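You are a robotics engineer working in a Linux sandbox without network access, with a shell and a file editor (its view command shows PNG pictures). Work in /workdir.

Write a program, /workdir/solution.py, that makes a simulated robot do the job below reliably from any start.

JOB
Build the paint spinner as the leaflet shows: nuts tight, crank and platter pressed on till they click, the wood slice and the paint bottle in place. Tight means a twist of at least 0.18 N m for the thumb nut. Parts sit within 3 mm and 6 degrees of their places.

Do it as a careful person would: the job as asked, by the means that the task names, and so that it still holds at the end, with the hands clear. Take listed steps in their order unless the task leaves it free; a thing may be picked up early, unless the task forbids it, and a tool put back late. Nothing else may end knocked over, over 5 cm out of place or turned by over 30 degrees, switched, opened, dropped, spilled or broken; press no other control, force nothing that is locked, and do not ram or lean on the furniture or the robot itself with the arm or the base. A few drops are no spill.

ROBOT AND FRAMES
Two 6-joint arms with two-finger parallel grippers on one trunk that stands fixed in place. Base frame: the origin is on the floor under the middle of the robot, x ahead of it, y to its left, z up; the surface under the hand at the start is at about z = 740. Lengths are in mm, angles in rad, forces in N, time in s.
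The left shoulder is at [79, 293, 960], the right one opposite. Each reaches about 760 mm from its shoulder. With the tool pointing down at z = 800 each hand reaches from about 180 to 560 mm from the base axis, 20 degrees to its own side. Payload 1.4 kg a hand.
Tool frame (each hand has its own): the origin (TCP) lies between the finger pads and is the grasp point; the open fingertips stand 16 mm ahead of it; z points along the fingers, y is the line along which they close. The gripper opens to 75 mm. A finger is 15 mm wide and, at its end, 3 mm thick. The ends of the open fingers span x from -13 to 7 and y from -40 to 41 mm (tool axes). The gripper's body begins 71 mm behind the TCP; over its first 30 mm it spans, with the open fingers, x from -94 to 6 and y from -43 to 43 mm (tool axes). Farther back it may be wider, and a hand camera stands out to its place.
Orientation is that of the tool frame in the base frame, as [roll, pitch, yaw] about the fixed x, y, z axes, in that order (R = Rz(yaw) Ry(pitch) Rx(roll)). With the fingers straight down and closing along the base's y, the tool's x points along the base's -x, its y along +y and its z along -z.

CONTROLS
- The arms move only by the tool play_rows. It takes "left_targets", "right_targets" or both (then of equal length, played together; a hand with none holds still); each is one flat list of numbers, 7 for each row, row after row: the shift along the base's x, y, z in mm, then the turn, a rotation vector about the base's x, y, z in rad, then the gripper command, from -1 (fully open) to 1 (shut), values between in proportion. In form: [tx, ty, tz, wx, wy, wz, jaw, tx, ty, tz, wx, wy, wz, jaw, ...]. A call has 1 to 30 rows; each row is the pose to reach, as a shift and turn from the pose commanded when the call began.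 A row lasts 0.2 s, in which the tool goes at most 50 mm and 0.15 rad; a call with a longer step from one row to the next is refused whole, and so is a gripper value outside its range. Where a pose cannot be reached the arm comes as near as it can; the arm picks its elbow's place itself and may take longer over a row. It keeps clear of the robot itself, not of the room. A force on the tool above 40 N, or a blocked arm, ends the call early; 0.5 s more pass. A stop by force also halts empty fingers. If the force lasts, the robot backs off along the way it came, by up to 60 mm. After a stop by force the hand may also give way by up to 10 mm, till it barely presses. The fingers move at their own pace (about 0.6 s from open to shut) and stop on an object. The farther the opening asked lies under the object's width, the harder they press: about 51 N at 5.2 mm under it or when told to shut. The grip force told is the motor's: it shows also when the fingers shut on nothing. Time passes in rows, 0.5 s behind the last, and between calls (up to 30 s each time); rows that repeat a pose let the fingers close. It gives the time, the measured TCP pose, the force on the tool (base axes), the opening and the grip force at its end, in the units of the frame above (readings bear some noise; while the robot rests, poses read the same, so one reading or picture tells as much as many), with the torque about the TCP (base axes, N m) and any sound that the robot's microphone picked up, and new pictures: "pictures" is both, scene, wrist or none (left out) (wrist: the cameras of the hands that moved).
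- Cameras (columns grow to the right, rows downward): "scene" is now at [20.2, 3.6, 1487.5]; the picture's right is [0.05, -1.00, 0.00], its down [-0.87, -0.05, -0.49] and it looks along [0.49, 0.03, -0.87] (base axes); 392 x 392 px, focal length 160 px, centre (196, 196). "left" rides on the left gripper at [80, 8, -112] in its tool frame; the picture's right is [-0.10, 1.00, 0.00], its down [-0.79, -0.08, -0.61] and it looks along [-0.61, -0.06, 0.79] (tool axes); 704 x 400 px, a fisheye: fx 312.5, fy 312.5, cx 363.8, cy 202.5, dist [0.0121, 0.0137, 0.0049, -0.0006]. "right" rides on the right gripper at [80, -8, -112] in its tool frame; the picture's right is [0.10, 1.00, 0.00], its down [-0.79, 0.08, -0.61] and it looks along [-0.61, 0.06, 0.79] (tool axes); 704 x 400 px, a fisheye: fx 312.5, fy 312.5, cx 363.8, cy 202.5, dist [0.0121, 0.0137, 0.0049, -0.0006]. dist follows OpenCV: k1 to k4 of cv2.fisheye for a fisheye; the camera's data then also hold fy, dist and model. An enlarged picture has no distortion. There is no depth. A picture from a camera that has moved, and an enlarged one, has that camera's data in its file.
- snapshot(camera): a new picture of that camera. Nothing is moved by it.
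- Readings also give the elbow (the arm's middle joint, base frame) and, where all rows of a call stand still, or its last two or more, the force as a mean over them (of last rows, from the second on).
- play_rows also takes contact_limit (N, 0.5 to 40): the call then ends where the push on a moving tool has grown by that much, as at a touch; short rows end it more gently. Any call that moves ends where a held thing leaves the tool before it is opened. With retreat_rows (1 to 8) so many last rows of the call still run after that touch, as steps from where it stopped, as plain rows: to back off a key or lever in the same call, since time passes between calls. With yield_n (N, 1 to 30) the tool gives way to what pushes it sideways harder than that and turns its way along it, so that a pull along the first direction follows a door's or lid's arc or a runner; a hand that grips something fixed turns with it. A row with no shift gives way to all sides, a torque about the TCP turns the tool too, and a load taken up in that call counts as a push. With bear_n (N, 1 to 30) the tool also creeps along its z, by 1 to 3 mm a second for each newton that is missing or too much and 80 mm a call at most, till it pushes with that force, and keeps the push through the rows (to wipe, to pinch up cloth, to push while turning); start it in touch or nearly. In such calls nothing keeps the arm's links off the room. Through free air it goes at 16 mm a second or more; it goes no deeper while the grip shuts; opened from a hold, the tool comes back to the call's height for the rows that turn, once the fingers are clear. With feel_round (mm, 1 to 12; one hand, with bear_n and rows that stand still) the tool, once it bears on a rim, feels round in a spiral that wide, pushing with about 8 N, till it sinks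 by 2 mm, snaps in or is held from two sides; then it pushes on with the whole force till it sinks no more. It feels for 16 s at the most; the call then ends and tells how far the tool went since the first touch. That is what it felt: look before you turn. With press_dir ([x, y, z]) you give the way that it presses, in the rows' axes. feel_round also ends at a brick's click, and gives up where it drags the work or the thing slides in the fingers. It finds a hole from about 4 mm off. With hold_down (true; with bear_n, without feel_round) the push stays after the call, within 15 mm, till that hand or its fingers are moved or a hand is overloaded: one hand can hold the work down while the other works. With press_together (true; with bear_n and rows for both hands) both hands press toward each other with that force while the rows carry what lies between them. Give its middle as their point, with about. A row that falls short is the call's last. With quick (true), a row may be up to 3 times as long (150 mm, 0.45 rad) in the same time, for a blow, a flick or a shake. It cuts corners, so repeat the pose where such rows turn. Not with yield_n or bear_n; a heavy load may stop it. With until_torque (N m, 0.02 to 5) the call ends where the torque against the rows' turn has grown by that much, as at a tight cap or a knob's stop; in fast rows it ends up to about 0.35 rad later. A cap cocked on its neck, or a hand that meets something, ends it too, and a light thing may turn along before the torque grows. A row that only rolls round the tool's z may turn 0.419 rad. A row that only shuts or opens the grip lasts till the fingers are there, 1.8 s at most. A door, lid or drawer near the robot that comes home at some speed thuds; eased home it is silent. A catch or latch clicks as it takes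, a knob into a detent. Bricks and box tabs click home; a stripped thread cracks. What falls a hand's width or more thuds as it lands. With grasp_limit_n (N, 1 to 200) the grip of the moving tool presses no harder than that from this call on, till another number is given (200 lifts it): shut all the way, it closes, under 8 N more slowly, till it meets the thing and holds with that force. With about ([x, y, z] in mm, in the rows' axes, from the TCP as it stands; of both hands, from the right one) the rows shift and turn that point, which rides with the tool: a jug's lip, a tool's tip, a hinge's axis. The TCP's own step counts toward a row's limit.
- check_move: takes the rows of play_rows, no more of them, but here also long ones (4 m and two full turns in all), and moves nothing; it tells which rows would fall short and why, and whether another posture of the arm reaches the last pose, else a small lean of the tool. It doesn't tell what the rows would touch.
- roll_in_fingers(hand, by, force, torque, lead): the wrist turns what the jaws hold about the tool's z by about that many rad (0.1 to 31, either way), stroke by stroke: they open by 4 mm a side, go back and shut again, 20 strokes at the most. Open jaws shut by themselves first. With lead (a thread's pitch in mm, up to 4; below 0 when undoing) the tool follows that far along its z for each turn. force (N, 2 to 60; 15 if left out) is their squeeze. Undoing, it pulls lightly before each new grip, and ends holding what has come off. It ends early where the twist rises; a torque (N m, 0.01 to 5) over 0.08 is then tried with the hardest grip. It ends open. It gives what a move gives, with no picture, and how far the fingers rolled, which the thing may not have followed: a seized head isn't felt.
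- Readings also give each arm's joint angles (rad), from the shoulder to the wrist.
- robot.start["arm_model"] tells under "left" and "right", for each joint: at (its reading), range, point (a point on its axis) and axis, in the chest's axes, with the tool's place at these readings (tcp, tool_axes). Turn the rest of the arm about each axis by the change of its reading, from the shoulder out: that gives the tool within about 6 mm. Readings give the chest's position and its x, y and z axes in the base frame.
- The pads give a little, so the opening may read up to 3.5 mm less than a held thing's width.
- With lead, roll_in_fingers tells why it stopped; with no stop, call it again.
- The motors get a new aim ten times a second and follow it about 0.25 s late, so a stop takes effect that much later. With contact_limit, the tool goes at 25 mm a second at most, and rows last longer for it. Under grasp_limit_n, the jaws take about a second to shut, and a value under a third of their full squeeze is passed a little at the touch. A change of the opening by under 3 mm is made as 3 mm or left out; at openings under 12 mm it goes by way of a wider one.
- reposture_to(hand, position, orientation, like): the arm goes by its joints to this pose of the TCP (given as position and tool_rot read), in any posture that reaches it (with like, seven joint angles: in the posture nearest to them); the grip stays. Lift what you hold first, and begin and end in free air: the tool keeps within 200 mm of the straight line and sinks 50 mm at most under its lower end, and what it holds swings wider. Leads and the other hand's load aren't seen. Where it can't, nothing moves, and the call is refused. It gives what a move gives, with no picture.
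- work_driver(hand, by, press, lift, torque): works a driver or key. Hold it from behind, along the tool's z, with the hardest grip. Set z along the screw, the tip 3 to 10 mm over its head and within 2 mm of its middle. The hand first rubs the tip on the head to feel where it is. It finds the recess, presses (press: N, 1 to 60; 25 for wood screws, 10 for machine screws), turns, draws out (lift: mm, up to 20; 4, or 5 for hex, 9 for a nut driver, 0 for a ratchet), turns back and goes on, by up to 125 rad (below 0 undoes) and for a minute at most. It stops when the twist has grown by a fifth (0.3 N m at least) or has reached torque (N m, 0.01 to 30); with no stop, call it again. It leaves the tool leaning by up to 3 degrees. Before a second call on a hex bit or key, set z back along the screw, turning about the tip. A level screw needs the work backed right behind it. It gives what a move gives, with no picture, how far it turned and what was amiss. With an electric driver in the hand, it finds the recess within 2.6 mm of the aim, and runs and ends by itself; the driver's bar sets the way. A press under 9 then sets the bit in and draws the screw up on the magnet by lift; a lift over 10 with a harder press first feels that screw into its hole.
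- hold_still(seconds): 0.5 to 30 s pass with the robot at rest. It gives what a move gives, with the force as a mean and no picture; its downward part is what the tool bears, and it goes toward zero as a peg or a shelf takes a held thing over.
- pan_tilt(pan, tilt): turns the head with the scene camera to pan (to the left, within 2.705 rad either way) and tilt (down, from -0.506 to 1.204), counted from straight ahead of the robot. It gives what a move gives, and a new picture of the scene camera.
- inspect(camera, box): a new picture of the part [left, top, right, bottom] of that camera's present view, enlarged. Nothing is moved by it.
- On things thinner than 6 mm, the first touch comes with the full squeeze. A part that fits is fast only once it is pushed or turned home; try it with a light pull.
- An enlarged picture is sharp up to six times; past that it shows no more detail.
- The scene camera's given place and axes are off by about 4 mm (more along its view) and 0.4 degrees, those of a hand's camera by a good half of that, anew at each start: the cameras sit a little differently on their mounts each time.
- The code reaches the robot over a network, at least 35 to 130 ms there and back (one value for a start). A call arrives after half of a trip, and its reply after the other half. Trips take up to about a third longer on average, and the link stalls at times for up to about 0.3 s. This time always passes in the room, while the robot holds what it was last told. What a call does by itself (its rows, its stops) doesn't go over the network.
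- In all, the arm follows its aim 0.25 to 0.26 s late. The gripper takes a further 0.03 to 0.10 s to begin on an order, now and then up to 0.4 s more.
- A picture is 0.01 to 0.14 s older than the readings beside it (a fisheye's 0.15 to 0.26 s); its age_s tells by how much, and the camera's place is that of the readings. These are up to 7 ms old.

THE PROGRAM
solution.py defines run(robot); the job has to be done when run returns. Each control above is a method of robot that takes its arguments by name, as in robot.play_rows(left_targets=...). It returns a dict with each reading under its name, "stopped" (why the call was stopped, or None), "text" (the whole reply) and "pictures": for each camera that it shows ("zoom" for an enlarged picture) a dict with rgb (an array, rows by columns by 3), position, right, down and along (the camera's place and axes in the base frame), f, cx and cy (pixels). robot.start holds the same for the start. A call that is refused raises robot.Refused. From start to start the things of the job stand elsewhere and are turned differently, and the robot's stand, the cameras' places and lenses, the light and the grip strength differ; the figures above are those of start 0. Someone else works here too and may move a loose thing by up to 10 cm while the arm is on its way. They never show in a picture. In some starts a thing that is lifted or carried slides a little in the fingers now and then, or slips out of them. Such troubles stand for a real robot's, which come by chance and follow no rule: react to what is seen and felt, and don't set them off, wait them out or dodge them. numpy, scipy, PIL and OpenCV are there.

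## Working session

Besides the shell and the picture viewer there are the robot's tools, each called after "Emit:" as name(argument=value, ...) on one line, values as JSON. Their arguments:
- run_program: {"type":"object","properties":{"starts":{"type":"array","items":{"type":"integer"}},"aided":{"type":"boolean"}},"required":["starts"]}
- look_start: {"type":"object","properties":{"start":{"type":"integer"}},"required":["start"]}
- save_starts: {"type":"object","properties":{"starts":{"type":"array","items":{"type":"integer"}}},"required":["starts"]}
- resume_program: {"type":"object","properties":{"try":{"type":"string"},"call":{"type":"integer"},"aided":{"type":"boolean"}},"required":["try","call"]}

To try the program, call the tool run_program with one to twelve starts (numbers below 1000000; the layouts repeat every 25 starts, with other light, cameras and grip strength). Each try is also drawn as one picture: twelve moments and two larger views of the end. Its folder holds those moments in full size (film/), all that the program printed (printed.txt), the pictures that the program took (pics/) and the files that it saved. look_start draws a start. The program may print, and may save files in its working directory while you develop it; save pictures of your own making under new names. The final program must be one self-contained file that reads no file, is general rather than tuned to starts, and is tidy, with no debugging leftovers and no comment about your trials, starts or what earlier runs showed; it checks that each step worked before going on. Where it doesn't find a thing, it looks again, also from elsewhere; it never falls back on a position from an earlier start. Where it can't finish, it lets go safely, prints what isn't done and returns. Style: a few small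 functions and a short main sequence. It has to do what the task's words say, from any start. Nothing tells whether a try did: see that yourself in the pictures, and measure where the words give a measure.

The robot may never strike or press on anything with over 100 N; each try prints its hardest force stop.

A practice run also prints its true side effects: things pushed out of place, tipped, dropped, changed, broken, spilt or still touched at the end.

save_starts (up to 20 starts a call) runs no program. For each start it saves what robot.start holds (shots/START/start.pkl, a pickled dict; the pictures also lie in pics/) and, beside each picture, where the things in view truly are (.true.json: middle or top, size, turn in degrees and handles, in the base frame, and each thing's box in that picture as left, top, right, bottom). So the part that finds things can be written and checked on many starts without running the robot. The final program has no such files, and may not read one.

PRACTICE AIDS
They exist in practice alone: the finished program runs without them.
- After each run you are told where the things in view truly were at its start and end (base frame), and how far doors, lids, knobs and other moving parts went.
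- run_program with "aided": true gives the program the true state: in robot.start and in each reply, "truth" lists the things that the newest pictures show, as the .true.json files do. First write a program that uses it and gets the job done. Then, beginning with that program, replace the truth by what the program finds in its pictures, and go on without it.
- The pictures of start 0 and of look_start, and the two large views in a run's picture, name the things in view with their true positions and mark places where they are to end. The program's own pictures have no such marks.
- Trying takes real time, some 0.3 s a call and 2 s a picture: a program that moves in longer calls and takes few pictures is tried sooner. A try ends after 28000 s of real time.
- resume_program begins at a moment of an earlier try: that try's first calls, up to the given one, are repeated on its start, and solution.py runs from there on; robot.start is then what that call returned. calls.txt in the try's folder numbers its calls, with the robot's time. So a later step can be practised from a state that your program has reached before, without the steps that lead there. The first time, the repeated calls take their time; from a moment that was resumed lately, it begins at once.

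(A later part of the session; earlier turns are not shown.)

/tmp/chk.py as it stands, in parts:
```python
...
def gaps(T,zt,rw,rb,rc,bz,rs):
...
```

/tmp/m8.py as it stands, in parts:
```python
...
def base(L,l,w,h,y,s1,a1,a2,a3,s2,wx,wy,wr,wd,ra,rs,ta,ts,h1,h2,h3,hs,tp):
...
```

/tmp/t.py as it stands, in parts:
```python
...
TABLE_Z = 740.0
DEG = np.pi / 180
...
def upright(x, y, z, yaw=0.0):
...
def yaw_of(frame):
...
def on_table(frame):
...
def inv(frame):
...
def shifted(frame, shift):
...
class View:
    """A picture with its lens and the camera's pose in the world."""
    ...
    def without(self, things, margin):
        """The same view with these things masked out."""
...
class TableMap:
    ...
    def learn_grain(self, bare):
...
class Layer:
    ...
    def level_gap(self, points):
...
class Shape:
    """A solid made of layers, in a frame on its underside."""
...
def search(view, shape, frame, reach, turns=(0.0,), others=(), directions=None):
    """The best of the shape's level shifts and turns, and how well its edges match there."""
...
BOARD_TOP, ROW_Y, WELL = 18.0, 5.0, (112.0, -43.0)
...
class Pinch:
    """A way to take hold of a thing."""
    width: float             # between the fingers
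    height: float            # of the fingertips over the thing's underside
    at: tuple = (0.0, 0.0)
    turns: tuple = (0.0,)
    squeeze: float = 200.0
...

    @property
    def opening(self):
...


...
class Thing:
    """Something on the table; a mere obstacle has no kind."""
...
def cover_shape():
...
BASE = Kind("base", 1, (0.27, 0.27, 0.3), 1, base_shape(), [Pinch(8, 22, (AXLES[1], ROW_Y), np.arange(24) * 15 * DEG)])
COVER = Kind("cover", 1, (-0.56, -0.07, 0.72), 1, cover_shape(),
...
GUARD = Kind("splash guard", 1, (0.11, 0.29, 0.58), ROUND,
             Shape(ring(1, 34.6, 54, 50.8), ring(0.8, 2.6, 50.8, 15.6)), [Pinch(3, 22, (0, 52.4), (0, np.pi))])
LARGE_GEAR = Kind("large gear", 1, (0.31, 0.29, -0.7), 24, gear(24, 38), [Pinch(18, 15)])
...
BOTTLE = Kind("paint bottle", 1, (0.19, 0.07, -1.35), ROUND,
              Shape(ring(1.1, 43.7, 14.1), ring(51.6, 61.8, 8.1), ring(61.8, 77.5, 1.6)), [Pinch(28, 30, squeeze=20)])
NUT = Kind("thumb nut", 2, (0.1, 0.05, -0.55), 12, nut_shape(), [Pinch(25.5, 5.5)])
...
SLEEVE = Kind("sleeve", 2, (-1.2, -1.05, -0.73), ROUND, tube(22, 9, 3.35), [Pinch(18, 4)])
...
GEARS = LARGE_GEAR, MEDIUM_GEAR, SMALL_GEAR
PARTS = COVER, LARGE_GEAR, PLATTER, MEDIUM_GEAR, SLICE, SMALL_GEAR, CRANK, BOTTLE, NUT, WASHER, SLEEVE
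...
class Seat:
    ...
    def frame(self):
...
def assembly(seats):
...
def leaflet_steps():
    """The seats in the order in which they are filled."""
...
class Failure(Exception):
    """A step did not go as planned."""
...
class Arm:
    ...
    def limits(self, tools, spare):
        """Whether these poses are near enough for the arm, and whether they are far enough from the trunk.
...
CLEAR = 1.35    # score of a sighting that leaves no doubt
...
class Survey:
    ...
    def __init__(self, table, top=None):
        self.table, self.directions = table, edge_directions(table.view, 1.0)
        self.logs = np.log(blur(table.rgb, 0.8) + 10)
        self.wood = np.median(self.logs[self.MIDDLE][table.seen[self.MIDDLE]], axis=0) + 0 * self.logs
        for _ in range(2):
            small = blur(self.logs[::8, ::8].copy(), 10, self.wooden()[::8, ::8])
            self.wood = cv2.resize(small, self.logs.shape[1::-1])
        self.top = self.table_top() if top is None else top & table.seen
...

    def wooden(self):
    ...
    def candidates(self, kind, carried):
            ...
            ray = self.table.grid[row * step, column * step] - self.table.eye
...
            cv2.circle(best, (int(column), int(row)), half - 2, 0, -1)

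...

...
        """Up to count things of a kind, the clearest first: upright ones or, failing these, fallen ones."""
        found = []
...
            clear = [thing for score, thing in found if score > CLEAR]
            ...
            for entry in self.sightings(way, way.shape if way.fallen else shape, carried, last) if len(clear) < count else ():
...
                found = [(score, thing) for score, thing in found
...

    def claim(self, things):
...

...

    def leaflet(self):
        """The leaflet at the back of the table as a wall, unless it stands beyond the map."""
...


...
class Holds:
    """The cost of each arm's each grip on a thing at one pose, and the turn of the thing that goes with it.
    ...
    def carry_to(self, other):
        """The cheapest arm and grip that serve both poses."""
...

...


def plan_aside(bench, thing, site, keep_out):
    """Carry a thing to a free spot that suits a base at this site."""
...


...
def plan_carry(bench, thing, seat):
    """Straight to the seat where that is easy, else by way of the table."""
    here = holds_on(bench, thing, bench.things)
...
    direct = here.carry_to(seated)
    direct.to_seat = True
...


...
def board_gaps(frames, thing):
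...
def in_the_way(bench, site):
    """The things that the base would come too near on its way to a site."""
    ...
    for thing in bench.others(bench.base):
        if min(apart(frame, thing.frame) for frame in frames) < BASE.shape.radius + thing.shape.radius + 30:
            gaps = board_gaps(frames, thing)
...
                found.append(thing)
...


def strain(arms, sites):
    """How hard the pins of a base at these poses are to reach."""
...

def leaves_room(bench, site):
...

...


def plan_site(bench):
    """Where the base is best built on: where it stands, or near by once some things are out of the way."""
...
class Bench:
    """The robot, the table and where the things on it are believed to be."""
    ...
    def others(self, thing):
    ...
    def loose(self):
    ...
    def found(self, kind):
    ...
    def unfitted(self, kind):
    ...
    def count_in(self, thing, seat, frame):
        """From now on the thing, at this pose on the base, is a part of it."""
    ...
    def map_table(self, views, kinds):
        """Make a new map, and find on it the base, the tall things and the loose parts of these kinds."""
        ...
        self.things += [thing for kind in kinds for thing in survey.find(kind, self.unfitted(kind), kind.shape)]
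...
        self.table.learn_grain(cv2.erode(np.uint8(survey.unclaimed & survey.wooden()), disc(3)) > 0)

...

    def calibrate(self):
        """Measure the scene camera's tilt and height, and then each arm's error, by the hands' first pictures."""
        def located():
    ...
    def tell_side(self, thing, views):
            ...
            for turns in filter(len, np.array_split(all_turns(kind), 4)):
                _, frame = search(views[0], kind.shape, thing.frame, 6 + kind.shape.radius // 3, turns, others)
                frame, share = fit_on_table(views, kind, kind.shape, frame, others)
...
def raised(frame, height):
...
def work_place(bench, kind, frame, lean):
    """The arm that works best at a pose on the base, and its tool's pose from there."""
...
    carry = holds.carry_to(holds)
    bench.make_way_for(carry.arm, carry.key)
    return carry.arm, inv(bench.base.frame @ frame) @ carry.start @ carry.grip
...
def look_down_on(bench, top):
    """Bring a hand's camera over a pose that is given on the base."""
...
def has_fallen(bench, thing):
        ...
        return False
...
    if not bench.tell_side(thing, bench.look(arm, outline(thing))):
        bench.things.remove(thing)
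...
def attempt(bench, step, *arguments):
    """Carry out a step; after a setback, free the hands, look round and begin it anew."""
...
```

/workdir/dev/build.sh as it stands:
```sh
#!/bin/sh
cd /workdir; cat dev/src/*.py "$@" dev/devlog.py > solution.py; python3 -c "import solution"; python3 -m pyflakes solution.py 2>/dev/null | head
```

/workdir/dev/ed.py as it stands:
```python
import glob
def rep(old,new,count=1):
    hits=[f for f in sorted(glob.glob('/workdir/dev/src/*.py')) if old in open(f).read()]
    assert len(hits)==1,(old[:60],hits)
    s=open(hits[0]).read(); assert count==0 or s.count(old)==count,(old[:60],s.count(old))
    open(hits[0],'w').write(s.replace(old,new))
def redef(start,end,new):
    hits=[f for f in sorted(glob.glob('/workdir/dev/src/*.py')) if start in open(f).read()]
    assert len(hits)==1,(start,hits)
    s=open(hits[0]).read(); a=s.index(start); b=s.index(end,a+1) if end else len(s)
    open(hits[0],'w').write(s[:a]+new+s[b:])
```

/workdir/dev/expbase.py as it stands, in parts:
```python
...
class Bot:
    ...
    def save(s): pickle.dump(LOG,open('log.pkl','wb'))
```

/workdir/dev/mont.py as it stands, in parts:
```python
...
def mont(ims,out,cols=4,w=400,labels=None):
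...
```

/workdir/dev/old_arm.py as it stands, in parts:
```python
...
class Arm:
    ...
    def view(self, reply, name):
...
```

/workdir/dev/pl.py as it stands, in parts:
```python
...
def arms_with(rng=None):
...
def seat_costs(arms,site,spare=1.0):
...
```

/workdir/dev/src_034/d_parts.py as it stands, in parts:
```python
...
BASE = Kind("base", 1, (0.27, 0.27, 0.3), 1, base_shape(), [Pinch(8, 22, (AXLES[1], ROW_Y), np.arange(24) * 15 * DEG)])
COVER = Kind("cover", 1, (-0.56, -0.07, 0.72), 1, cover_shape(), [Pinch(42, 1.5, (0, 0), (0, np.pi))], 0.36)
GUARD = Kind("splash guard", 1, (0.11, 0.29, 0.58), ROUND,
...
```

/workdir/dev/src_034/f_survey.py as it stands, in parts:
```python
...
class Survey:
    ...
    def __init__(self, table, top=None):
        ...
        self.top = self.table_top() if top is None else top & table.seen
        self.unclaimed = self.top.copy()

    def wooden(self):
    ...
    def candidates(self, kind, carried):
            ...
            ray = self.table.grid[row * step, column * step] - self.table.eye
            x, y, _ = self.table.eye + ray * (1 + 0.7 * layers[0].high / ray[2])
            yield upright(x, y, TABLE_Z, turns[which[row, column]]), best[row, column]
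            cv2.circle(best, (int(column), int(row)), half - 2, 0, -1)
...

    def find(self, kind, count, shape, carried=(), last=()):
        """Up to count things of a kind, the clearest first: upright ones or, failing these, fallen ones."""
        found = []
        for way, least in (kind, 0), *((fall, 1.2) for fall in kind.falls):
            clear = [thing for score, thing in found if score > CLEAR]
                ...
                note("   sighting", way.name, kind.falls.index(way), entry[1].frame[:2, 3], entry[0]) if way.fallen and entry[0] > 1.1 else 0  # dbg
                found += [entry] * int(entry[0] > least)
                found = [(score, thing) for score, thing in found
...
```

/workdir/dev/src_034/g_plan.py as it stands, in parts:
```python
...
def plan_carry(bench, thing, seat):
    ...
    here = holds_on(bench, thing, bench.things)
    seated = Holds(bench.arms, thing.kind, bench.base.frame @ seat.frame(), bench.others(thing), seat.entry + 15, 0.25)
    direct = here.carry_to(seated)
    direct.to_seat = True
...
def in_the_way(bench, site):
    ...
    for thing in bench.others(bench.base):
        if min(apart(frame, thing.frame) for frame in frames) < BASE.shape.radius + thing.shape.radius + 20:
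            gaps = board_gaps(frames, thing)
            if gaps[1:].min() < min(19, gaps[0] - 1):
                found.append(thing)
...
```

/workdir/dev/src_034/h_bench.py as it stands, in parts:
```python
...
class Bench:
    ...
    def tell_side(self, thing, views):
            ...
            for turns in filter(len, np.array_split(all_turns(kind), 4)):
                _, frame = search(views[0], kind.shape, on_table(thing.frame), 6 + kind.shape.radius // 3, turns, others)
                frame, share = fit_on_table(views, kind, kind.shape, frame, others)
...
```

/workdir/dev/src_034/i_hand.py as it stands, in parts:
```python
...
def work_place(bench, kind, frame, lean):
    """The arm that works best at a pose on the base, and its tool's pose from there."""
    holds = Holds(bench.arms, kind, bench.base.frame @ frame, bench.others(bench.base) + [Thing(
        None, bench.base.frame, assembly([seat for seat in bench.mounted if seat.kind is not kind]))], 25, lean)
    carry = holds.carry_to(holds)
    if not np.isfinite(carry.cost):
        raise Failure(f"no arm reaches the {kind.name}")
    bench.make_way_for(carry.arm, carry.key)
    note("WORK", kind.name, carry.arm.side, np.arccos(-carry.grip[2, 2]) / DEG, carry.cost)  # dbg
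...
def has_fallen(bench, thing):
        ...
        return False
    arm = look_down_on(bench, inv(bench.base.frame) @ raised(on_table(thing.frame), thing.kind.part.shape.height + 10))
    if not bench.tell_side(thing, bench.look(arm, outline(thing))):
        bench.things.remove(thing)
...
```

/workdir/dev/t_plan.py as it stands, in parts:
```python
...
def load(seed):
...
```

```bash
cd /workdir; sed -n 185,232p runs/034_start226/calls.txt | tr '\n' ';' | cut -c1-1500; echo; ls runs/034_start226/pics | grep png | sed -n 92,125p | tr '\n' ' '; echo; cat runs/034_start226/pics/005_zoom.json | tr -d ' \n'; echo; grep -n pan_tilt runs/034_start234/calls.txt | head -5;  grep -n pan_tilt runs/034_start230/calls.txt | head -6; grep -h "CARRY base" runs/03[03]*/notes.txt | cut -c1-120 | head -30
```

```text
185 263.3 s snapshot;186 264.2 s inspect;187 268.2 s play_rows;188 271.2 s play_rows;189 272.3 s hold_still;190 272.4 s snapshot;191 273.5 s inspect;192 275.5 s play_rows;193 277.1 s play_rows;194 278.1 s hold_still;195 278.2 s snapshot;196 279.4 s inspect;197 281.0 s play_rows;198 282.4 s play_rows;199 283.4 s hold_still;200 283.5 s snapshot;201 284.7 s inspect;202 288.3 s play_rows;203 289.7 s play_rows;204 291.7 s play_rows;205 295.9 s play_rows;206 297.0 s pan_tilt;207 297.1 s inspect;208 297.1 s inspect;209 297.2 s inspect;210 297.3 s inspect;211 297.4 s inspect;212 297.5 s inspect;213 297.6 s inspect;214 297.7 s inspect;215 297.7 s inspect;216 297.8 s inspect;217 311.1 s play_rows;218 312.2 s hold_still;219 312.2 s snapshot;220 313.4 s inspect;221 320.1 s play_rows;222 321.2 s hold_still;223 321.3 s snapshot;224 322.5 s inspect;225 324.3 s play_rows;226 326.1 s play_rows;227 330.3 s play_rows;228 331.4 s pan_tilt;229 331.4 s inspect;230 331.5 s inspect;231 331.6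 s inspect;232 331.7 s inspect;

239_zoom.png 240_zoom.png 241_zoom.png 242_zoom.png 243_zoom.png 244_zoom.png 245_zoom.png 248_left.png 249_zoom.png 253_left.png 254_zoom.png 259_scene.png 260_zoom.png 261_zoom.png 262_zoom.png 263_zoom.png 264_zoom.png 265_zoom.png 266_zoom.png 267_zoom.png 268_zoom.png 269_zoom.png 272_left.png 273_zoom.png 277_left.png 278_zoom.png 282_scene.png 283_zoom.png 284_zoom.png 285_zoom.png 286_zoom.png 287_zoom.png 288_zoom.png 289_zoom.png 
{"position":[24.2,-0.1,1491.7],"right":[-0.0002,-1.0,0.0],"down":[-0.8423,0.0002,-0.5391],"along":[0.5391,-0.0001,-0.8423],"f":780.5,"cx":618.9,"cy":222.8,"age_s":0.044}
3:3 7.6 s pan_tilt
46:46 75.6 s pan_tilt
377:377 538.8 s pan_tilt
388:388 550.5 s pan_tilt
399:399 562.1 s pan_tilt
3:3 9.7 s pan_tilt
73:73 121.9 s pan_tilt
452:452 669.8 s pan_tilt
472:472 716.7 s pan_tilt
1064:1064 1818.6 s pan_tilt
1184:1184 1972.7 s pan_tilt
  13 CARRY base left 20.00 False [516.6  39. ] [436.6  39. ] 1.84
  44 CARRY base left 20.00 False [472.   37.6] [402.   77.6] 1.79
  45 CARRY base left 20.00 False [490.8  71.9] [390.8 131.9] 1.77
  59 CARRY base right 42.00 False [632.2 -26.4] [422.2 -26.4] 3.67
  41 CARRY base right 20.00 False [501.9  -9.9] [411.9  -9.9] 1.97
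  43 CARRY base left 20.00 False [526.5 117.7] [426.5  77.7] 1.82
  13 CARRY base left 20.00 False [474.3  13.2] [434.3  -6.8] 1.83
  90 CARRY base left 20.00 False [547.1 106.4] [447.1  66.4] 2.05
  13 CARRY base right 10.00 False [482.  -89.5] [422.  -29.5] 1.57
  68 CARRY base right 20.00 False [464.7 -11.1] [414.7 -11.1] 1.79
  41 CARRY base left 20.00 False [462.7  32.7] [392.7  32.7] 1.76
  41 CARRY base right 30.00 False [513.6 -20.3] [423.6 -40.3] 2.39
  13 CARRY base left 10.00 False [445.8  77.9] [415.8  77.9] 1.41
  42 CARRY base left 10.00 False [485.3  88.3] [405.3  68.3] 1.56
  47 CARRY base left 10.00 False [509.6 153.1] [409.6 173.1] 1.68
  43 CARRY base right 20.00 False [471.  -48.1] [411.  -28.1] 1.78
  94 CARRY base right 30.00 False [588.4 -94.2] [458.4 -34.2] 2.94
  42 CARRY base right 10.00 False [445.9 -75.1] [385.9 -75.1] 1.40
  13 CARRY base left 10.00 False [450.2  79. ] [410.2  79. ] 1.40
  41 CARRY base left 10.00 False [482.  149.7] [442.  189.7] 1.42
  13 CARRY base right 20.00 False [465.4 -11.5] [425.4 -31.5] 1.78
  41 CARRY base right 20.00 False [ 567.6 -208.3] [ 437.6 -188.3] 1.83
  70 CARRY base left 10.00 False [526.6 177.1] [396.6 137.1] 1.79
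```

```bash
cd /workdir; diff -rq dev/src dev/src_034; cat > /tmp/e.py <<'E'
exec(open('dev/ed.py').read())
# a narrow opening for a cover that lies close to the base
rep('''    squeeze: float = 200.0

    @property
    def opening(self):
        return min(75.0, self.width + 14)''','''    squeeze: float = 200.0
    slack: float = 14.0      # how much wider the fingers are opened for it

    @property
    def opening(self):
        return min(75.0, self.width + self.slack)''')
rep('''cover_shape(), [Pinch(42, 1.5, (0, 0), (0, np.pi))], 0.36)''','''cover_shape(),
             [Pinch(42, 1.5, (0, 0), (0, np.pi), slack=slack) for slack in (14, 7)], 0.36)''')
rep('''            if gaps[1:].min() < min(19, gaps[0] - 1):''','''            if gaps[1:].min() < min(27 if thing.kind is COVER else 19, gaps[0] - 1):''')
rep('''< BASE.shape.radius + thing.shape.radius + 20:''','''< BASE.shape.radius + thing.shape.radius + 30:''')
# the bottle's seat counts for the site; less room where there is no other way
redef('def leaves_room(','def plan_site(','''def leaves_room(bench, site):
    """Whether a hand can set the bottle beside the guard, and the sleeves beside the gears, on a base at this site.
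    The bottle's well lies toward the robot, so it has to do also if the base lands a little nearer."""
    def cost(seat, frame, beside, *limits):
        built = Thing(BASE, frame, assembly([other for other in bench.steps if other.kind in beside]))
        return Holds(bench.arms, seat.kind, frame @ seat.frame(), [built], *limits).costs.min()

    return (cost(bench.steps[-1], shifted(site, (-14, 0, 0)), (COVER, NUT, GUARD), 27, 0.25) < 12
            and all(cost(seat, site, GEARS, 60, 0.1, 1.8) < 15 for seat in bench.steps if seat.kind is SLEEVE))


''')
rep('''def plan_aside(''','''def holds_at(bench, kind, frame, obstacles, rise, lean):
    """Holds at a pose on the base: with room for corrections or, where there are none such, at the arms' limits."""
    choices = (Holds(bench.arms, kind, bench.base.frame @ frame, obstacles, rise, lean, spare) for spare in (1.0, 0.2))
    holds = next((holds for holds in choices if np.isfinite(holds.costs.min())), None)
    if holds is None:
        raise Failure(f"no arm reaches the place of the {kind.name}")
    return holds


def plan_aside(''')
rep('''    seated = Holds(bench.arms, thing.kind, bench.base.frame @ seat.frame(), bench.others(thing), seat.entry + 15, 0.25)
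''','''    seated = holds_at(bench, thing.kind, seat.frame(), bench.others(thing), seat.entry + 15, 0.25)
''')
rep('''    holds = Holds(bench.arms, kind, bench.base.frame @ frame, bench.others(bench.base) + [Thing(
        None, bench.base.frame, assembly([seat for seat in bench.mounted if seat.kind is not kind]))], 25, lean)
    carry = holds.carry_to(holds)
    if not np.isfinite(carry.cost):
        raise Failure(f"no arm reaches the {kind.name}")
''','''    built = Thing(None, bench.base.frame, assembly([seat for seat in bench.mounted if seat.kind is not kind]))
    holds = holds_at(bench, kind, frame, bench.others(bench.base) + [built], 25, lean)
    carry = holds.carry_to(holds)
''')
# parts that have landed on the board
rep('''        self.unclaimed = self.top.copy()
''','''        self.unclaimed, self.level = self.top.copy(), TABLE_Z
''')
rep('''            x, y, _ = self.table.eye + ray * (1 + 0.7 * layers[0].high / ray[2])
            yield upright(x, y, TABLE_Z, turns[which[row, column]]), best[row, column]''',
'''            x, y, _ = self.table.eye + ray * (1 + (self.level - TABLE_Z + 0.7 * layers[0].high) / ray[2])
            yield upright(x, y, self.level, turns[which[row, column]]), best[row, column]''')
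rep('''    def leaflet(self):''','''    def find_on_board(self, kind, base, known, seats):
        """A part that lies on the base's board, beside the things known and the seats given; in a list, if there is one."""
        board, survey = base.shape.layers[0], copy.copy(self)
        survey.level = TABLE_Z + BOARD_TOP
        survey.unclaimed = self.top & (self.table.view.without([base], int(kind.shape.radius)).free == 0)
        survey.claim(known + [Thing(None, base.frame, Shape(*assembly(seats).layers[1:]))])
        return [thing for thing in survey.find(kind, 1, kind.shape, least=CLEAR)
                if board.level_gap((inv(base.frame) @ thing.frame)[:3, 3]) < 2]

    def leaflet(self):''')
rep('''    def find(self, kind, count, shape, carried=(), last=()):''','''    def find(self, kind, count, shape, carried=(), last=(), least=0.0):''')
rep('''        for way, least in (kind, 0), *((fall, 1.2) for fall in kind.falls):''','''        for way in kind, *kind.falls:''')
rep('''                found += [entry] * int(entry[0] > least)''','''                found += [entry] * int(entry[0] > max(least, 1.2 * way.fallen))''')
rep('''        self.table.learn_grain(''','''        for kind in kinds:
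            self.check_board(survey, kind)
        self.table.learn_grain(''')
rep('''    def calibrate(self):''','''    def check_board(self, survey, kind):
        """Where a part is missing, or seems to stand within the base, see whether it has landed on the base's board."""
        seen = [thing for thing in self.loose() if thing.kind.part is kind]
        sunk = [thing for thing in seen if board_gaps([self.base.frame], thing)[0] < -3]
        if len(seen) - len(sunk) < self.unfitted(kind):
            known = [thing for thing in self.others(self.base) if thing not in sunk]
            seats = [seat for seat in self.steps if seat in self.mounted or seat.kind is kind]
            if landed := survey.find_on_board(kind, self.base, known, seats):
                note("ON BOARD", kind.name, landed[0].frame[:3, 3], landed[0].kind.fallen)  # dbg
                self.things = [self.base] + known + landed

    def calibrate(self):''')
rep('''search(views[0], kind.shape, on_table(thing.frame), 6 +''','''search(views[0], kind.shape, thing.frame, 6 +''')
rep('''    arm = look_down_on(bench, inv(bench.base.frame) @ raised(on_table(thing.frame), thing.kind.part.shape.height + 10))
''','''    spot = inv(bench.base.frame) @ thing.frame
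    height = max(thing.kind.part.shape.height + 10, bench.base.shape.height - 28 if spot[2, 3] > BOARD_TOP / 2 else 0)
    arm = look_down_on(bench, raised(spot, height))
''')
E
python /tmp/e.py; cat dev/src/*.py | grep -v '# dbg' > /tmp/t.py; python dev/unused.py /tmp/t.py
cat > dev/tiles.py <<'E'
exec(open('dev/pl.py').read())
import json
def tiles(run):
    """scene tiles of each survey of a run, from its picture files"""
    out=[]; fs=sorted(glob.glob(run+'/pics/*.png'),key=lambda f:int(f.split('/')[-1].split('_')[0])); on=False
    for f in fs:
        n=f.split('/')[-1]
        if n.startswith('000'): continue
        if 'scene' in n: out.append([]); on=True
        elif 'zoom' in n and on: out[-1].append(f)
        else: on=False
    return out
def view_of(f): return View(dict(json.load(open(f[:-3]+'json')),rgb=cv2.imread(f)[...,::-1].copy()))
def bench_of(run,k,done,base):
    B=Bench.__new__(Bench); B.scene_error=np.zeros(6); B.mounted=[]; B.doubtful=None; B.base=Thing(BASE,base,BASE.shape); B.things=[]; B.steps=leaflet_steps(); B.arms=arms_with(); B.dropped=set()
    for s in B.steps[:done]: B.count_in(None,s,s.frame())
    B.map_table([view_of(f) for f in tiles(run)[k]],PARTS)
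    return B
E
cat > /tmp/a.py <<'E'
exec(open('dev/tiles.py').read())
def note(*a): print(*a)
B=bench_of('runs/034_start226',2,3,upright(383,82,TABLE_Z,-90*DEG))
for t in B.things: print(t.kind and t.kind.name,t.frame[:3,3])
th=B.found(LARGE_GEAR)[0]; c=plan_carry(B,th,B.steps[3]); print(c.cost,c.arm.side,c.to_seat,np.arccos(-c.grip[2,2])/DEG)
save(B.table.rgb[150:500,650:1200][::-1,::-1].repeat(2,0).repeat(2,1))
E
cat > /tmp/b.py <<'E'
exec(open('dev/tiles.py').read())
B=bench_of('runs/034_start234',2,8,upright(416,-39,TABLE_Z,-97*DEG))
th=B.found(COVER)[0]; print('gap',board_gaps([B.base.frame],th)); t=time.time()
c=plan_carry(B,th,B.steps[8]); print(c.cost,c.arm.side,c.to_seat,c.pinch,np.arccos(-c.grip[2,2])/DEG,time.time()-t)
B=bench_of('runs/034_start230',4,15,upright(391,116,TABLE_Z,-123*DEG))
th=B.found(BOTTLE)[0]; c=plan_carry(B,th,B.steps[15]); print(c.cost,c.arm.side,c.to_seat,np.arccos(-c.grip[2,2])/DEG)
for r in (230,234):
    B=bench_of('runs/034_start%d'%r,0,0,np.eye(4)); t=time.time(); s=plan_site(B); print(r,s[:2,3],yaw_of(s)/DEG,[x.kind.name for x in in_the_way(B,s)],time.time()-t)
E
(timeout 280 python /tmp/a.py > /tmp/a0.txt 2>&1 & timeout 280 python /tmp/b.py > /tmp/a1.txt 2>&1; wait); cat /tmp/a0.txt /tmp/a1.txt
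```

```text
unused def run
undefined set()
205 [(31, 'tighten'), (30, 'matches'), (22, 'plan_tumble'), (22, 'mount'), (22, 'locate'), (22, 'candidates'), (20, 'put_down'), (20, 'press_home'), (20, 'play'), (20, 'fit_part'), (19, 'slant_on'), (19, 'refine')]
no docstring: ['base_shape', 'nut_shape', 'run', 'hides', 'hides']
ON BOARD large gear [449.23 215.52 758.  ] False
base [388.86  80.24 740.  ]
splash guard [ 542.12 -238.86  740.  ]
None [792.86   3.32 740.  ]
cover [411.1  452.65 740.  ]
platter [642.8  -15.81 740.  ]
medium gear [428.39 333.8  740.  ]
wood slice [ 330.25 -123.22  740.  ]
small gear [272.07 106.94 740.  ]
crank [ 282.44 -454.99  740.  ]
paint bottle [ 417.33 -378.9   740.  ]
thumb nut [ 287.97 -255.86  740.  ]
thumb nut [ 502.64 -460.49  740.  ]
sleeve [348.6  278.02 740.  ]
sleeve [634.04  75.57 740.  ]
large gear [449.23 215.52 758.  ]
1.3711054738393345 left True 0.0
gap [13.25]
5.705341906917431 right True Pinch(width=42, height=1.5, at=(0, 0), turns=(0, 3.141592653589793), squeeze=200.0, slack=7) 0.0 0.1278064250946045
Traceback (most recent call last):
  File "/tmp/b.py", line 6, in <module>
    th=B.found(BOTTLE)[0]; c=plan_carry(B,th,B.steps[15]); print(c.cost,c.arm.side,c.to_seat,np.arccos(-c.grip[2,2])/DEG)
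                             ~~~~~~~~~~^^^^^^^^^^^^^^^^^^
  File "/workdir/dev/src/g_plan.py", line 164, in plan_carry
    seated = holds_at(bench, thing.kind, seat.frame(), bench.others(thing), seat.entry + 15, 0.25)
  File "/workdir/dev/src/g_plan.py", line 133, in holds_at
    raise Failure(f"no arm reaches the place of the {kind.name}")
Failure: no arm reaches the place of the paint bottle
```

View /tmp/o.png

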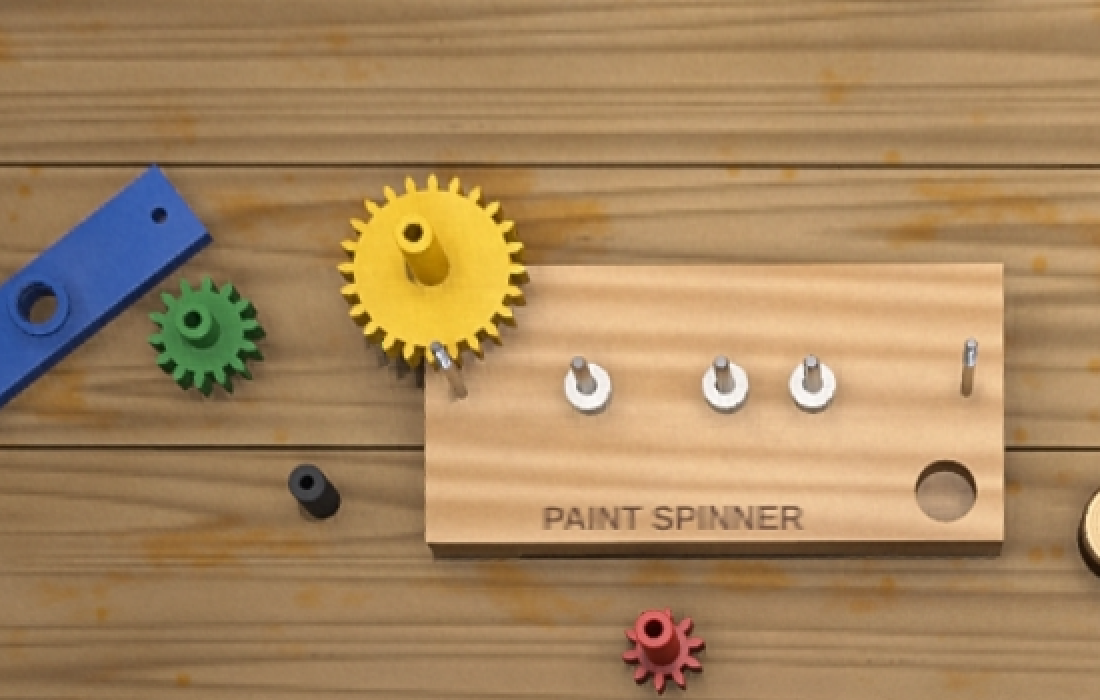

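```bash
cd /workdir; cat > /tmp/b.py <<'E'
exec(open('dev/tiles.py').read())
for r in sys.argv[1:]:
    run=glob.glob('runs/03[34]_start'+r)[0]
    B=bench_of(run,0,0,np.eye(4)); t=time.time(); s=plan_site(B)
    print(r,B.base.frame[:2,3],'->',s[:2,3],'%.0f'%(yaw_of(s)/DEG),s is B.base.frame,[x.kind.name for x in in_the_way(B,s)],'strain %.1f'%strain(B.arms,s[None])[0],'%.0f s'%(time.time()-t),'worst',seat_costs(B.arms,shifted(s,(-8,0,0)))[[6,7,8,11,12,13,15]],flush=True)
E
(timeout 200 python /tmp/b.py 230 224 226 228 232 212 214 216 218 220 222 235 > /tmp/a0.txt 2>&1 & timeout 200 python /tmp/b.py 234 225 227 229 231 233 213 215 217 219 221 223 > /tmp/a1.txt 2>&1; wait); cat /tmp/a0.txt /tmp/a1.txt; grep -n pan_tilt runs/034_start235/calls.txt; grep -l "the base is not where" runs/*/printed.txt
```

```text
230 [503.35  69.82] -> [413.35  69.82] -93 False ['cover'] strain 0.0 4 s worst [1.35 0.61 0.73 0.69 0.47 1.41 2.09]
224 [489.17 -11.7 ] -> [409.17 -11.7 ] -92 False ['cover'] strain 0.0 3 s worst [1.52 0.57 1.16 0.61 0.42 1.36 5.43]
226 [476.78  37.58] -> [396.78  77.58] -90 False ['cover'] strain 0.0 4 s worst [1.38 0.58 0.71 0.66 0.44 1.41 2.03]
228 [626.34 -19.38] -> [416.34 -19.38] -87 False ['cover'] strain 0.0 1 s worst [1.99 0.57 1.18 0.69 0.43 1.41 5.43]
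232 [470.74   1.  ] -> [430.74 -19.  ] -86 False [] strain 0.5 2 s worst [1.99 0.57 1.26 1.07 0.44 1.41 5.43]
212 [516.47 -18.86] -> [416.47 -38.86] -84 False ['cover'] strain 0.0 2 s worst [1.94 0.57 0.77 1.03 0.41 1.33 5.44]
214 [490.23  85.68] -> [410.23  85.68] 87 False ['cover'] strain 0.0 2 s worst [1.46 0.57 0.74 0.62 0.41 1.32 1.48]
216 [474.35 -47.15] -> [414.35 -27.15] -91 False ['cover'] strain 0.0 3 s worst [2.01 0.57 0.96 0.86 0.4  1.34 5.43]
218 [450.83 -76.5 ] -> [390.83 -76.5 ] -94 False ['cover'] strain 0.0 3 s worst [1.82 0.57 0.67 0.77 0.4  1.3  5.43]
220 [485.36 153.78] -> [445.36 193.78] -100 False ['cover'] strain 0.1 3 s worst [0.97 0.64 0.97 0.89 0.44 1.27 4.22]
222 [ 576.72 -213.1 ] -> [ 436.72 -233.1 ] -71 False ['cover'] strain 0.0 3 s worst [0.98 0.57 0.94 0.92 0.43 1.28 4.17]
235 [464.89 -11.6 ] -> [434.89 -31.6 ] -80 False ['sleeve'] strain 0.5 4 s worst [1.92 0.58 1.29 1.02 0.47 1.41 5.45]
234 [ 485.14 -100.11] -> [405.14 -40.11] -97 False ['cover'] strain 0.0 2 s worst [1.5  0.57 0.65 1.04 0.4  1.29 5.43]
225 [515.1   33.63] -> [435.1   33.63] 81 False [] strain 0.0 2 s worst [1.92 0.57 0.95 1.02 0.42 1.41 2.51]
227 [501.12  72.71] -> [421.12  92.71] -105 False ['cover'] strain 0.0 3 s worst [1.08 0.63 0.87 0.85 0.42 1.41 2.61]
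229 [501.    -5.81] -> [411.    -5.81] -94 False ['cover'] strain 0.1 3 s worst [1.48 0.57 1.14 0.63 0.41 1.39 3.95]
231 [517.17 127.96] -> [437.17 187.96] -100 False ['cover'] strain 0.0 3 s worst [0.97 0.6  0.96 0.9  0.44 1.28 4.2 ]
233 [550.95 110.35] -> [430.95  70.35] -96 False ['cover', 'crank', 'washer'] strain 1.1 2 s worst [1.24 0.73 0.77 0.73 0.54 1.45 2.19]
213 [447.83  74.58] -> [427.83  74.58] -103 False [] strain 0.0 2 s worst [1.13 0.6  0.84 0.81 0.49 1.41 2.28]
215 [507.73 154.34] -> [397.73 174.34] -88 False ['cover'] strain 0.0 4 s worst [1.13 0.58 0.79 0.77 0.4  1.31 2.17]
217 [587.52 -94.26] -> [ 457.52 -234.26] -90 False ['cover', 'platter', 'crank', 'paint bottle', 'thumb nut'] strain 1.3 1 s worst [0.84 0.57 0.93 0.74 0.48 1.27 5.55]
219 [452.    81.56] -> [412.    61.56] -92 False [] strain 0.1 2 s worst [1.38 0.58 0.72 0.67 0.51 1.41 2.06]
221 [468.65 -16.96] -> [418.65 -16.96] -90 False [] strain 0.1 1 s worst [2.02 0.57 1.18 0.74 0.43 1.41 5.43]
223 [527.47 182.09] -> [407.47 142.09] 46 False ['cover', 'platter'] strain 0.1 2 s worst [1.09 0.63 0.82 0.81 0.41 1.31 2.48]
3:3 9.3 s pan_tilt
128:128 193.6 s pan_tilt
329:329 472.0 s pan_tilt
345:345 495.9 s pan_tilt
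908:908 1497.1 s pan_tilt
runs/015_start13/printed.txt
runs/016_start20/printed.txt
runs/030_start208/printed.txt
runs/032_start205/printed.txt
runs/034_start235/printed.txt
```

View /workdir/runs/034_start235/film.png

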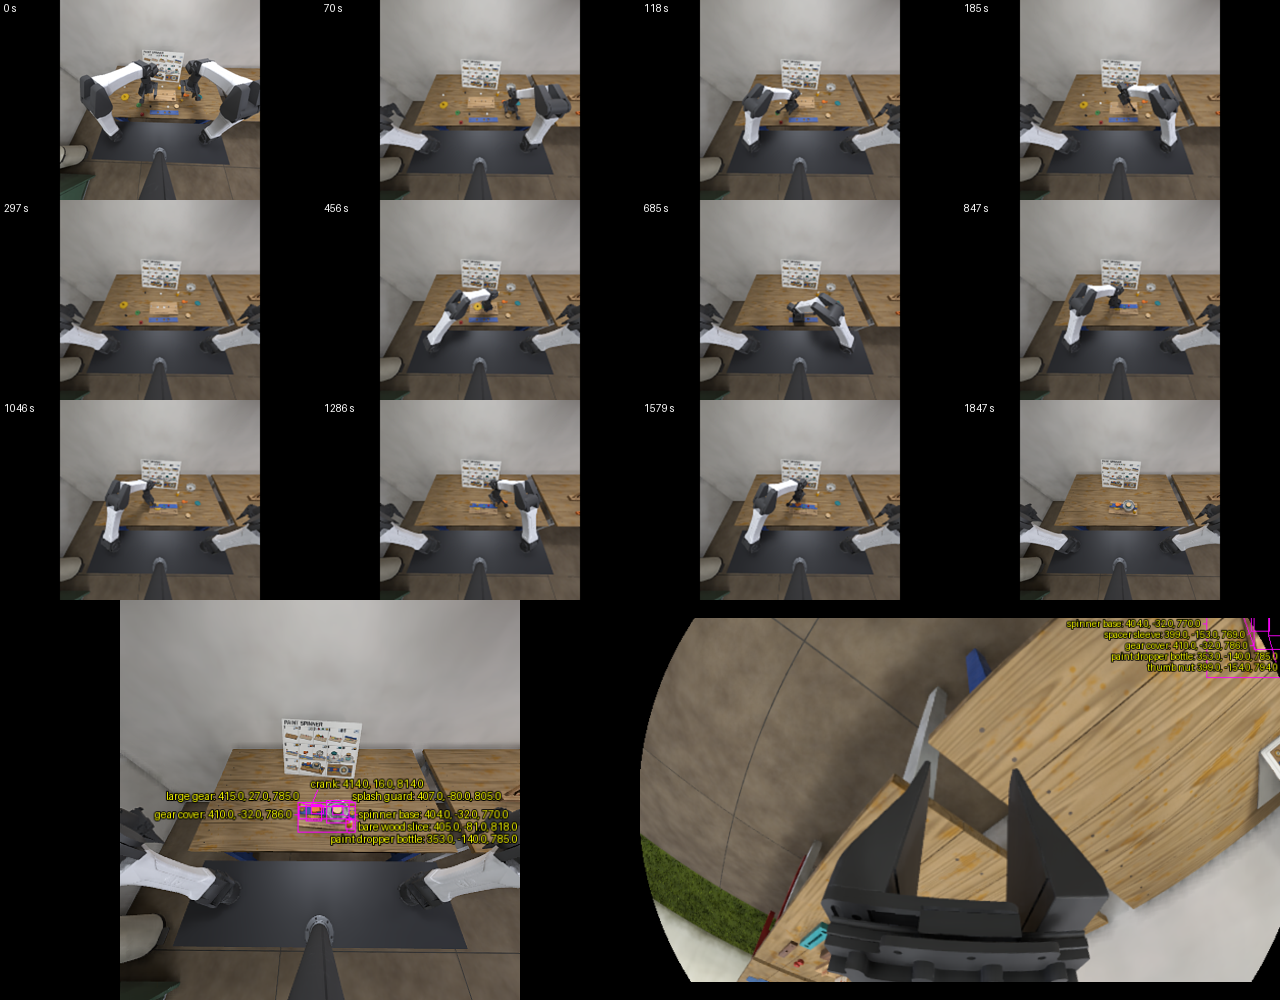

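```bash
cd /workdir; sed -n 312,346p runs/034_start235/calls.txt | tr '\n' ';'; echo; cat > /tmp/a.py <<'E'
exec(open('dev/tiles.py').read())
def files(run): return sorted([f for f in glob.glob(run+'/pics/*.png') if not f.split('/')[-1].startswith('000')],key=lambda f:int(f.split('/')[-1].split('_')[0]))
ims=[];lab=[]
for run,k,n in (('runs/034_start235',2,4),('runs/034_start235',3,1),('runs/034_start230',1,4)):
    fs=files(run); i=fs.index(tiles(run)[k][0]); w=[f for f in fs[:i] if 'left' in f or 'right' in f][-n:]
    ims+=[cv2.imread(f)[...,::-1].copy() for f in w]; lab+=[run[-3:]+' '+f.split('/')[-1] for f in w]
mont(ims,'/tmp/o.png',3,466,lab)
for k in (1,):
    B=bench_of('runs/034_start230',k,0,np.eye(4)); print(B.base.frame[:2,3],yaw_of(B.base.frame)/DEG,leaves_room(B,B.base.frame))
E
python /tmp/a.py
```

```text
312 441.5 s inspect;313 444.7 s play_rows;314 445.8 s hold_still;315 445.8 s snapshot;316 446.9 s inspect;317 449.9 s play_rows;318 450.9 s hold_still;319 451.0 s snapshot;320 452.2 s inspect;321 456.2 s play_rows;322 458.0 s play_rows;323 458.9 s play_rows;324 459.7 s play_rows;325 461.1 s play_rows;326 462.9 s play_rows;327 467.0 s play_rows;328 471.0 s play_rows;329 472.0 s pan_tilt;330 472.1 s inspect;331 472.1 s inspect;332 472.2 s inspect;333 472.2 s inspect;334 472.4 s inspect;335 472.4 s inspect;336 472.5 s inspect;337 472.6 s inspect;338 472.6 s inspect;339 472.7 s inspect;340 485.8 s play_rows;341 486.9 s hold_still;342 486.9 s snapshot;343 488.1 s inspect;344 494.9 s play_rows;345 495.9 s pan_tilt;346 496.0 s inspect;
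[385.48 113.17] -123.17340603835477 False
```

View /tmp/o.png

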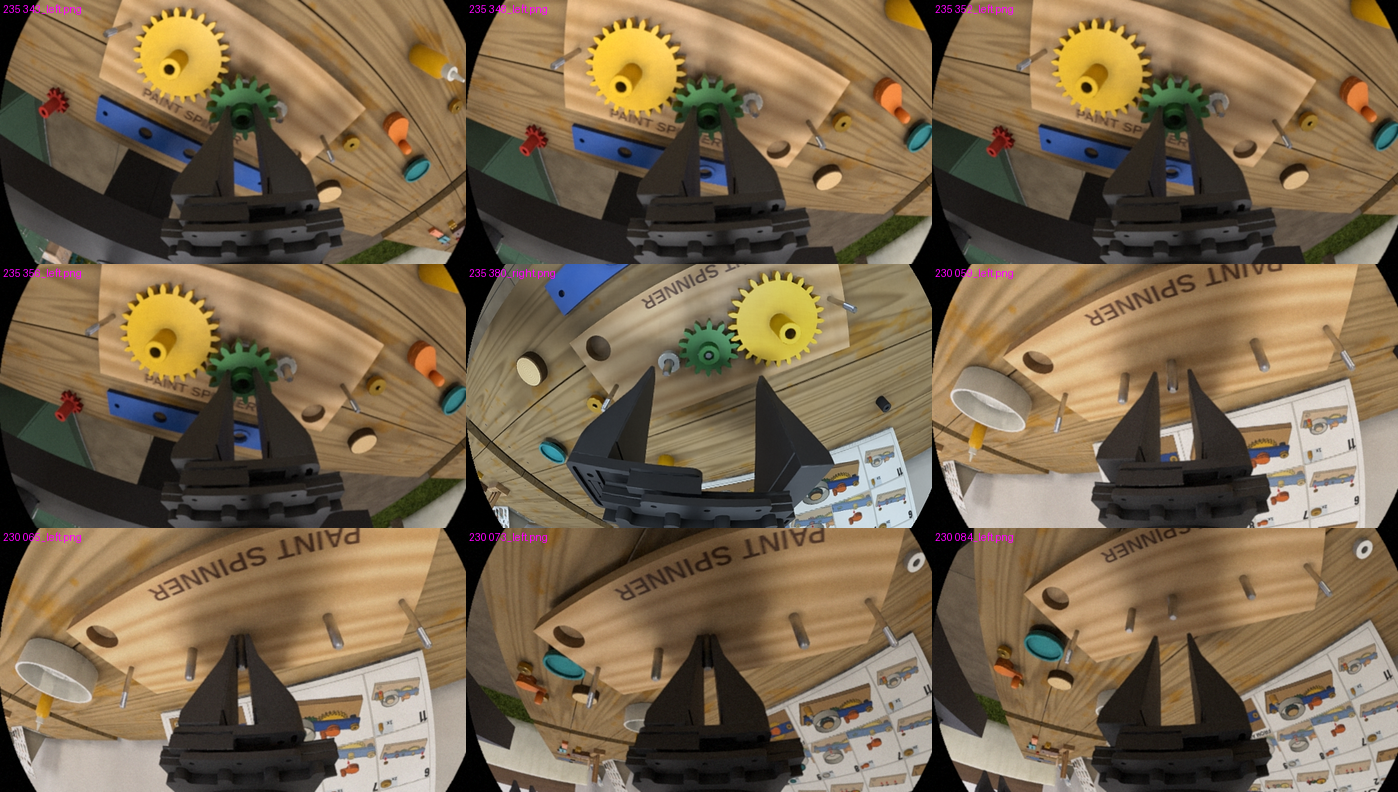

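```bash
cd /workdir; grep -B4 -A5 "base is not where" runs/030_start208/notes.txt | cut -c1-150; grep "survey" runs/030_start208/notes.txt; cat > dev/res2.py <<'E'


def build(bench):
    done, more = (3, 1) if bench.robot.start["time_s"] < 400 else (8, 1)
    for s in bench.steps[:done]: bench.count_in(None, s, s.frame())
    bench.dropped = {LARGE_GEAR} if done == 3 else set()
    bench.parked = set(bench.arms)
    attempt(bench, Bench.calibrate)
    attempt(bench, stand_up)
    for seat in bench.steps[done:done + more]:
        attempt(bench, fit_part, seat)


_run0 = run


def run(robot):
    robot.start = dict(robot.start, pictures={s: robot.snapshot(camera=s)["pictures"][s] for s in ("left", "right")})
    _run0(robot)
E
dev/build.sh dev/res2.py
```

```text
 593   circled [ 1.3 -2.6 22.8] [3.0, -0.8, 4.0]
 597   fix 597 ((358), 359) [12.1 -1.7 -3. ] [ 3.4  1.  -1.1]
 598   grasp [ 0.  0. -0.] [-0.   0.1 -0. ] 0.75 41.10
 598   see base [ 1.3  5.  -0.2] -0.02 ev0.17 0.64
 598 SETBACK the base is not where it was
 598 RETRY 2
 603   fix 603 ((242), 251) [10.9  0.6 -1. ] [ 3.5  0.  -1. ]
 604   grasp [ 0.2  0.1 -0.3] [ 0.2  0.2 -0.1] 0.75 41.10
 605   settle [4.6 1.  2.9] [ 0.1 -0.6 -0.1] [ 1.  -3.6 -4.   2.7  0.4 -3.2]
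 606   settle [0.8 0.3 0.6] [-0.2 -0.3  0.1] [ 1.  -3.4 -6.7  3.2  0.3 -3.5]
  33 survey 18 [547.1 106.4] -95.55
 132 survey 18 [438.7  71.7] -105.22
 625 survey 10 [438.7  71.6] -105.26
1314 survey 2 [440.1  72.8] -108.05
```

Emit:
resume_program(try="runs/034_start226", call=205)

```text
start 226: the program ran to its end; ended at 387 s after 64 calls; force stops 0; side effects: none; picture: runs/035_start226/film.png
truly, at the start (base frame, mm): spinner base middle [470.0, 40.0, 770.0], turned -90.0 degrees; thick washer middle [581.0, 229.0, 744.0], turned 62.0 degrees; large gear middle [536.0, 327.0, 759.0], turned -133.0 degrees; thick washer middle [277.0, 42.0, 744.0], turned 75.0 degrees; medium gear middle [422.0, 333.0, 750.0], turned -171.0 degrees; thick washer middle [279.0, 236.0, 744.0], turned -171.0 degrees; small gear middle [267.0, 107.0, 759.0], turned -79.0 degrees; spacer sleeve middle [343.0, 278.0, 751.0], turned 26.0 degrees; spacer sleeve middle [626.0, 78.0, 751.0], turned 5.0 degrees; gear cover middle [363.0, 70.0, 746.0], turned 90.0 degrees; splash guard middle [535.0, -233.0, 757.0], turned -59.0 degrees; bare wood slice middle [326.0, -120.0, 748.0], turned 169.0 degrees; paint dropper bottle middle [412.0, -372.0, 779.0], turned 141.0 degrees; thumb nut middle [284.0, -251.0, 746.0], turned -150.0 degrees; thumb nut middle [497.0, -452.0, 746.0], turned 84.0 degrees; crank middle [278.0, -437.0, 759.0], turned 95.0 degrees
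truly, at the end (base frame, mm): spinner base middle [383.0, 82.0, 770.0], turned -90.0 degrees; thick washer middle [389.0, 34.0, 762.0], turned 22.0 degrees; large gear middle [388.0, 142.0, 785.0], turned 165.0 degrees; thick washer middle [388.0, 76.0, 762.0], turned 91.0 degrees; medium gear middle [422.0, 333.0, 750.0], turned -171.0 degrees; small gear middle [267.0, 107.0, 759.0], turned -79.0 degrees; spacer sleeve middle [343.0, 278.0, 751.0], turned 26.0 degrees; gear cover middle [404.0, 452.0, 746.0], turned -52.0 degrees; splash guard middle [535.0, -233.0, 757.0], turned -59.0 degrees; bare wood slice middle [326.0, -120.0, 748.0], turned 169.0 degrees; paint dropper bottle middle [412.0, -372.0, 779.0], turned 141.0 degrees; thumb nut middle [284.0, -251.0, 746.0], turned -150.0 degrees; thumb nut middle [497.0, -452.0, 746.0], turned 84.0 degrees; crank middle [278.0, -437.0, 759.0], turned 95.0 degrees; platter middle [635.0, -13.0, 750.0], turned -32.0 degrees
The paint spinner is built.
real time 220, cpu 62, rss 422
```

Emit:
resume_program(try="runs/034_start234", call=376)

```text
start 234: the program ran to its end; ended at 633 s after 62 calls; force stops 0; side effects: none; picture: runs/036_start234/film.png
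truly, at the start (base frame, mm): spinner base middle [485.0, -93.0, 770.0], turned -97.0 degrees; thick washer middle [325.0, -208.0, 744.0], turned -136.0 degrees; large gear middle [519.0, 408.0, 759.0], turned -148.0 degrees; thick washer middle [403.0, 292.0, 744.0], turned 111.0 degrees; medium gear middle [311.0, 267.0, 750.0], turned -97.0 degrees; thick washer middle [549.0, 140.0, 744.0], turned 50.0 degrees; small gear middle [589.0, 208.0, 759.0], turned -152.0 degrees; spacer sleeve middle [660.0, 57.0, 751.0], turned -26.0 degrees; spacer sleeve middle [377.0, 158.0, 751.0], turned 167.0 degrees; gear cover middle [318.0, -10.0, 746.0], turned -97.0 degrees; splash guard middle [518.0, -391.0, 757.0], turned -116.0 degrees; bare wood slice middle [289.0, -525.0, 748.0], turned -116.0 degrees; paint dropper bottle middle [638.0, -351.0, 779.0], turned 88.0 degrees; thumb nut middle [480.0, -285.0, 746.0], turned 82.0 degrees; thumb nut middle [350.0, -290.0, 746.0], turned 58.0 degrees; crank middle [324.0, -360.0, 759.0], turned 85.0 degrees
truly, at the end (base frame, mm): spinner base middle [416.0, -39.0, 770.0], turned -97.0 degrees; large gear middle [429.0, 20.0, 785.0], turned 173.0 degrees; spacer sleeve middle [406.0, -160.0, 769.0], turned -91.0 degrees; gear cover middle [422.0, -40.0, 786.0], turned -97.0 degrees; splash guard middle [518.0, -391.0, 757.0], turned -116.0 degrees; bare wood slice middle [289.0, -525.0, 748.0], turned -116.0 degrees; paint dropper bottle middle [638.0, -351.0, 779.0], turned 88.0 degrees; thumb nut middle [480.0, -285.0, 746.0], turned 82.0 degrees; thumb nut middle [350.0, -290.0, 746.0], turned 58.0 degrees; crank middle [324.0, -360.0, 759.0], turned 85.0 degrees; platter middle [563.0, -548.0, 750.0], turned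 41.0 degrees
The paint spinner is built.
real time 277, cpu 79, rss 536
```

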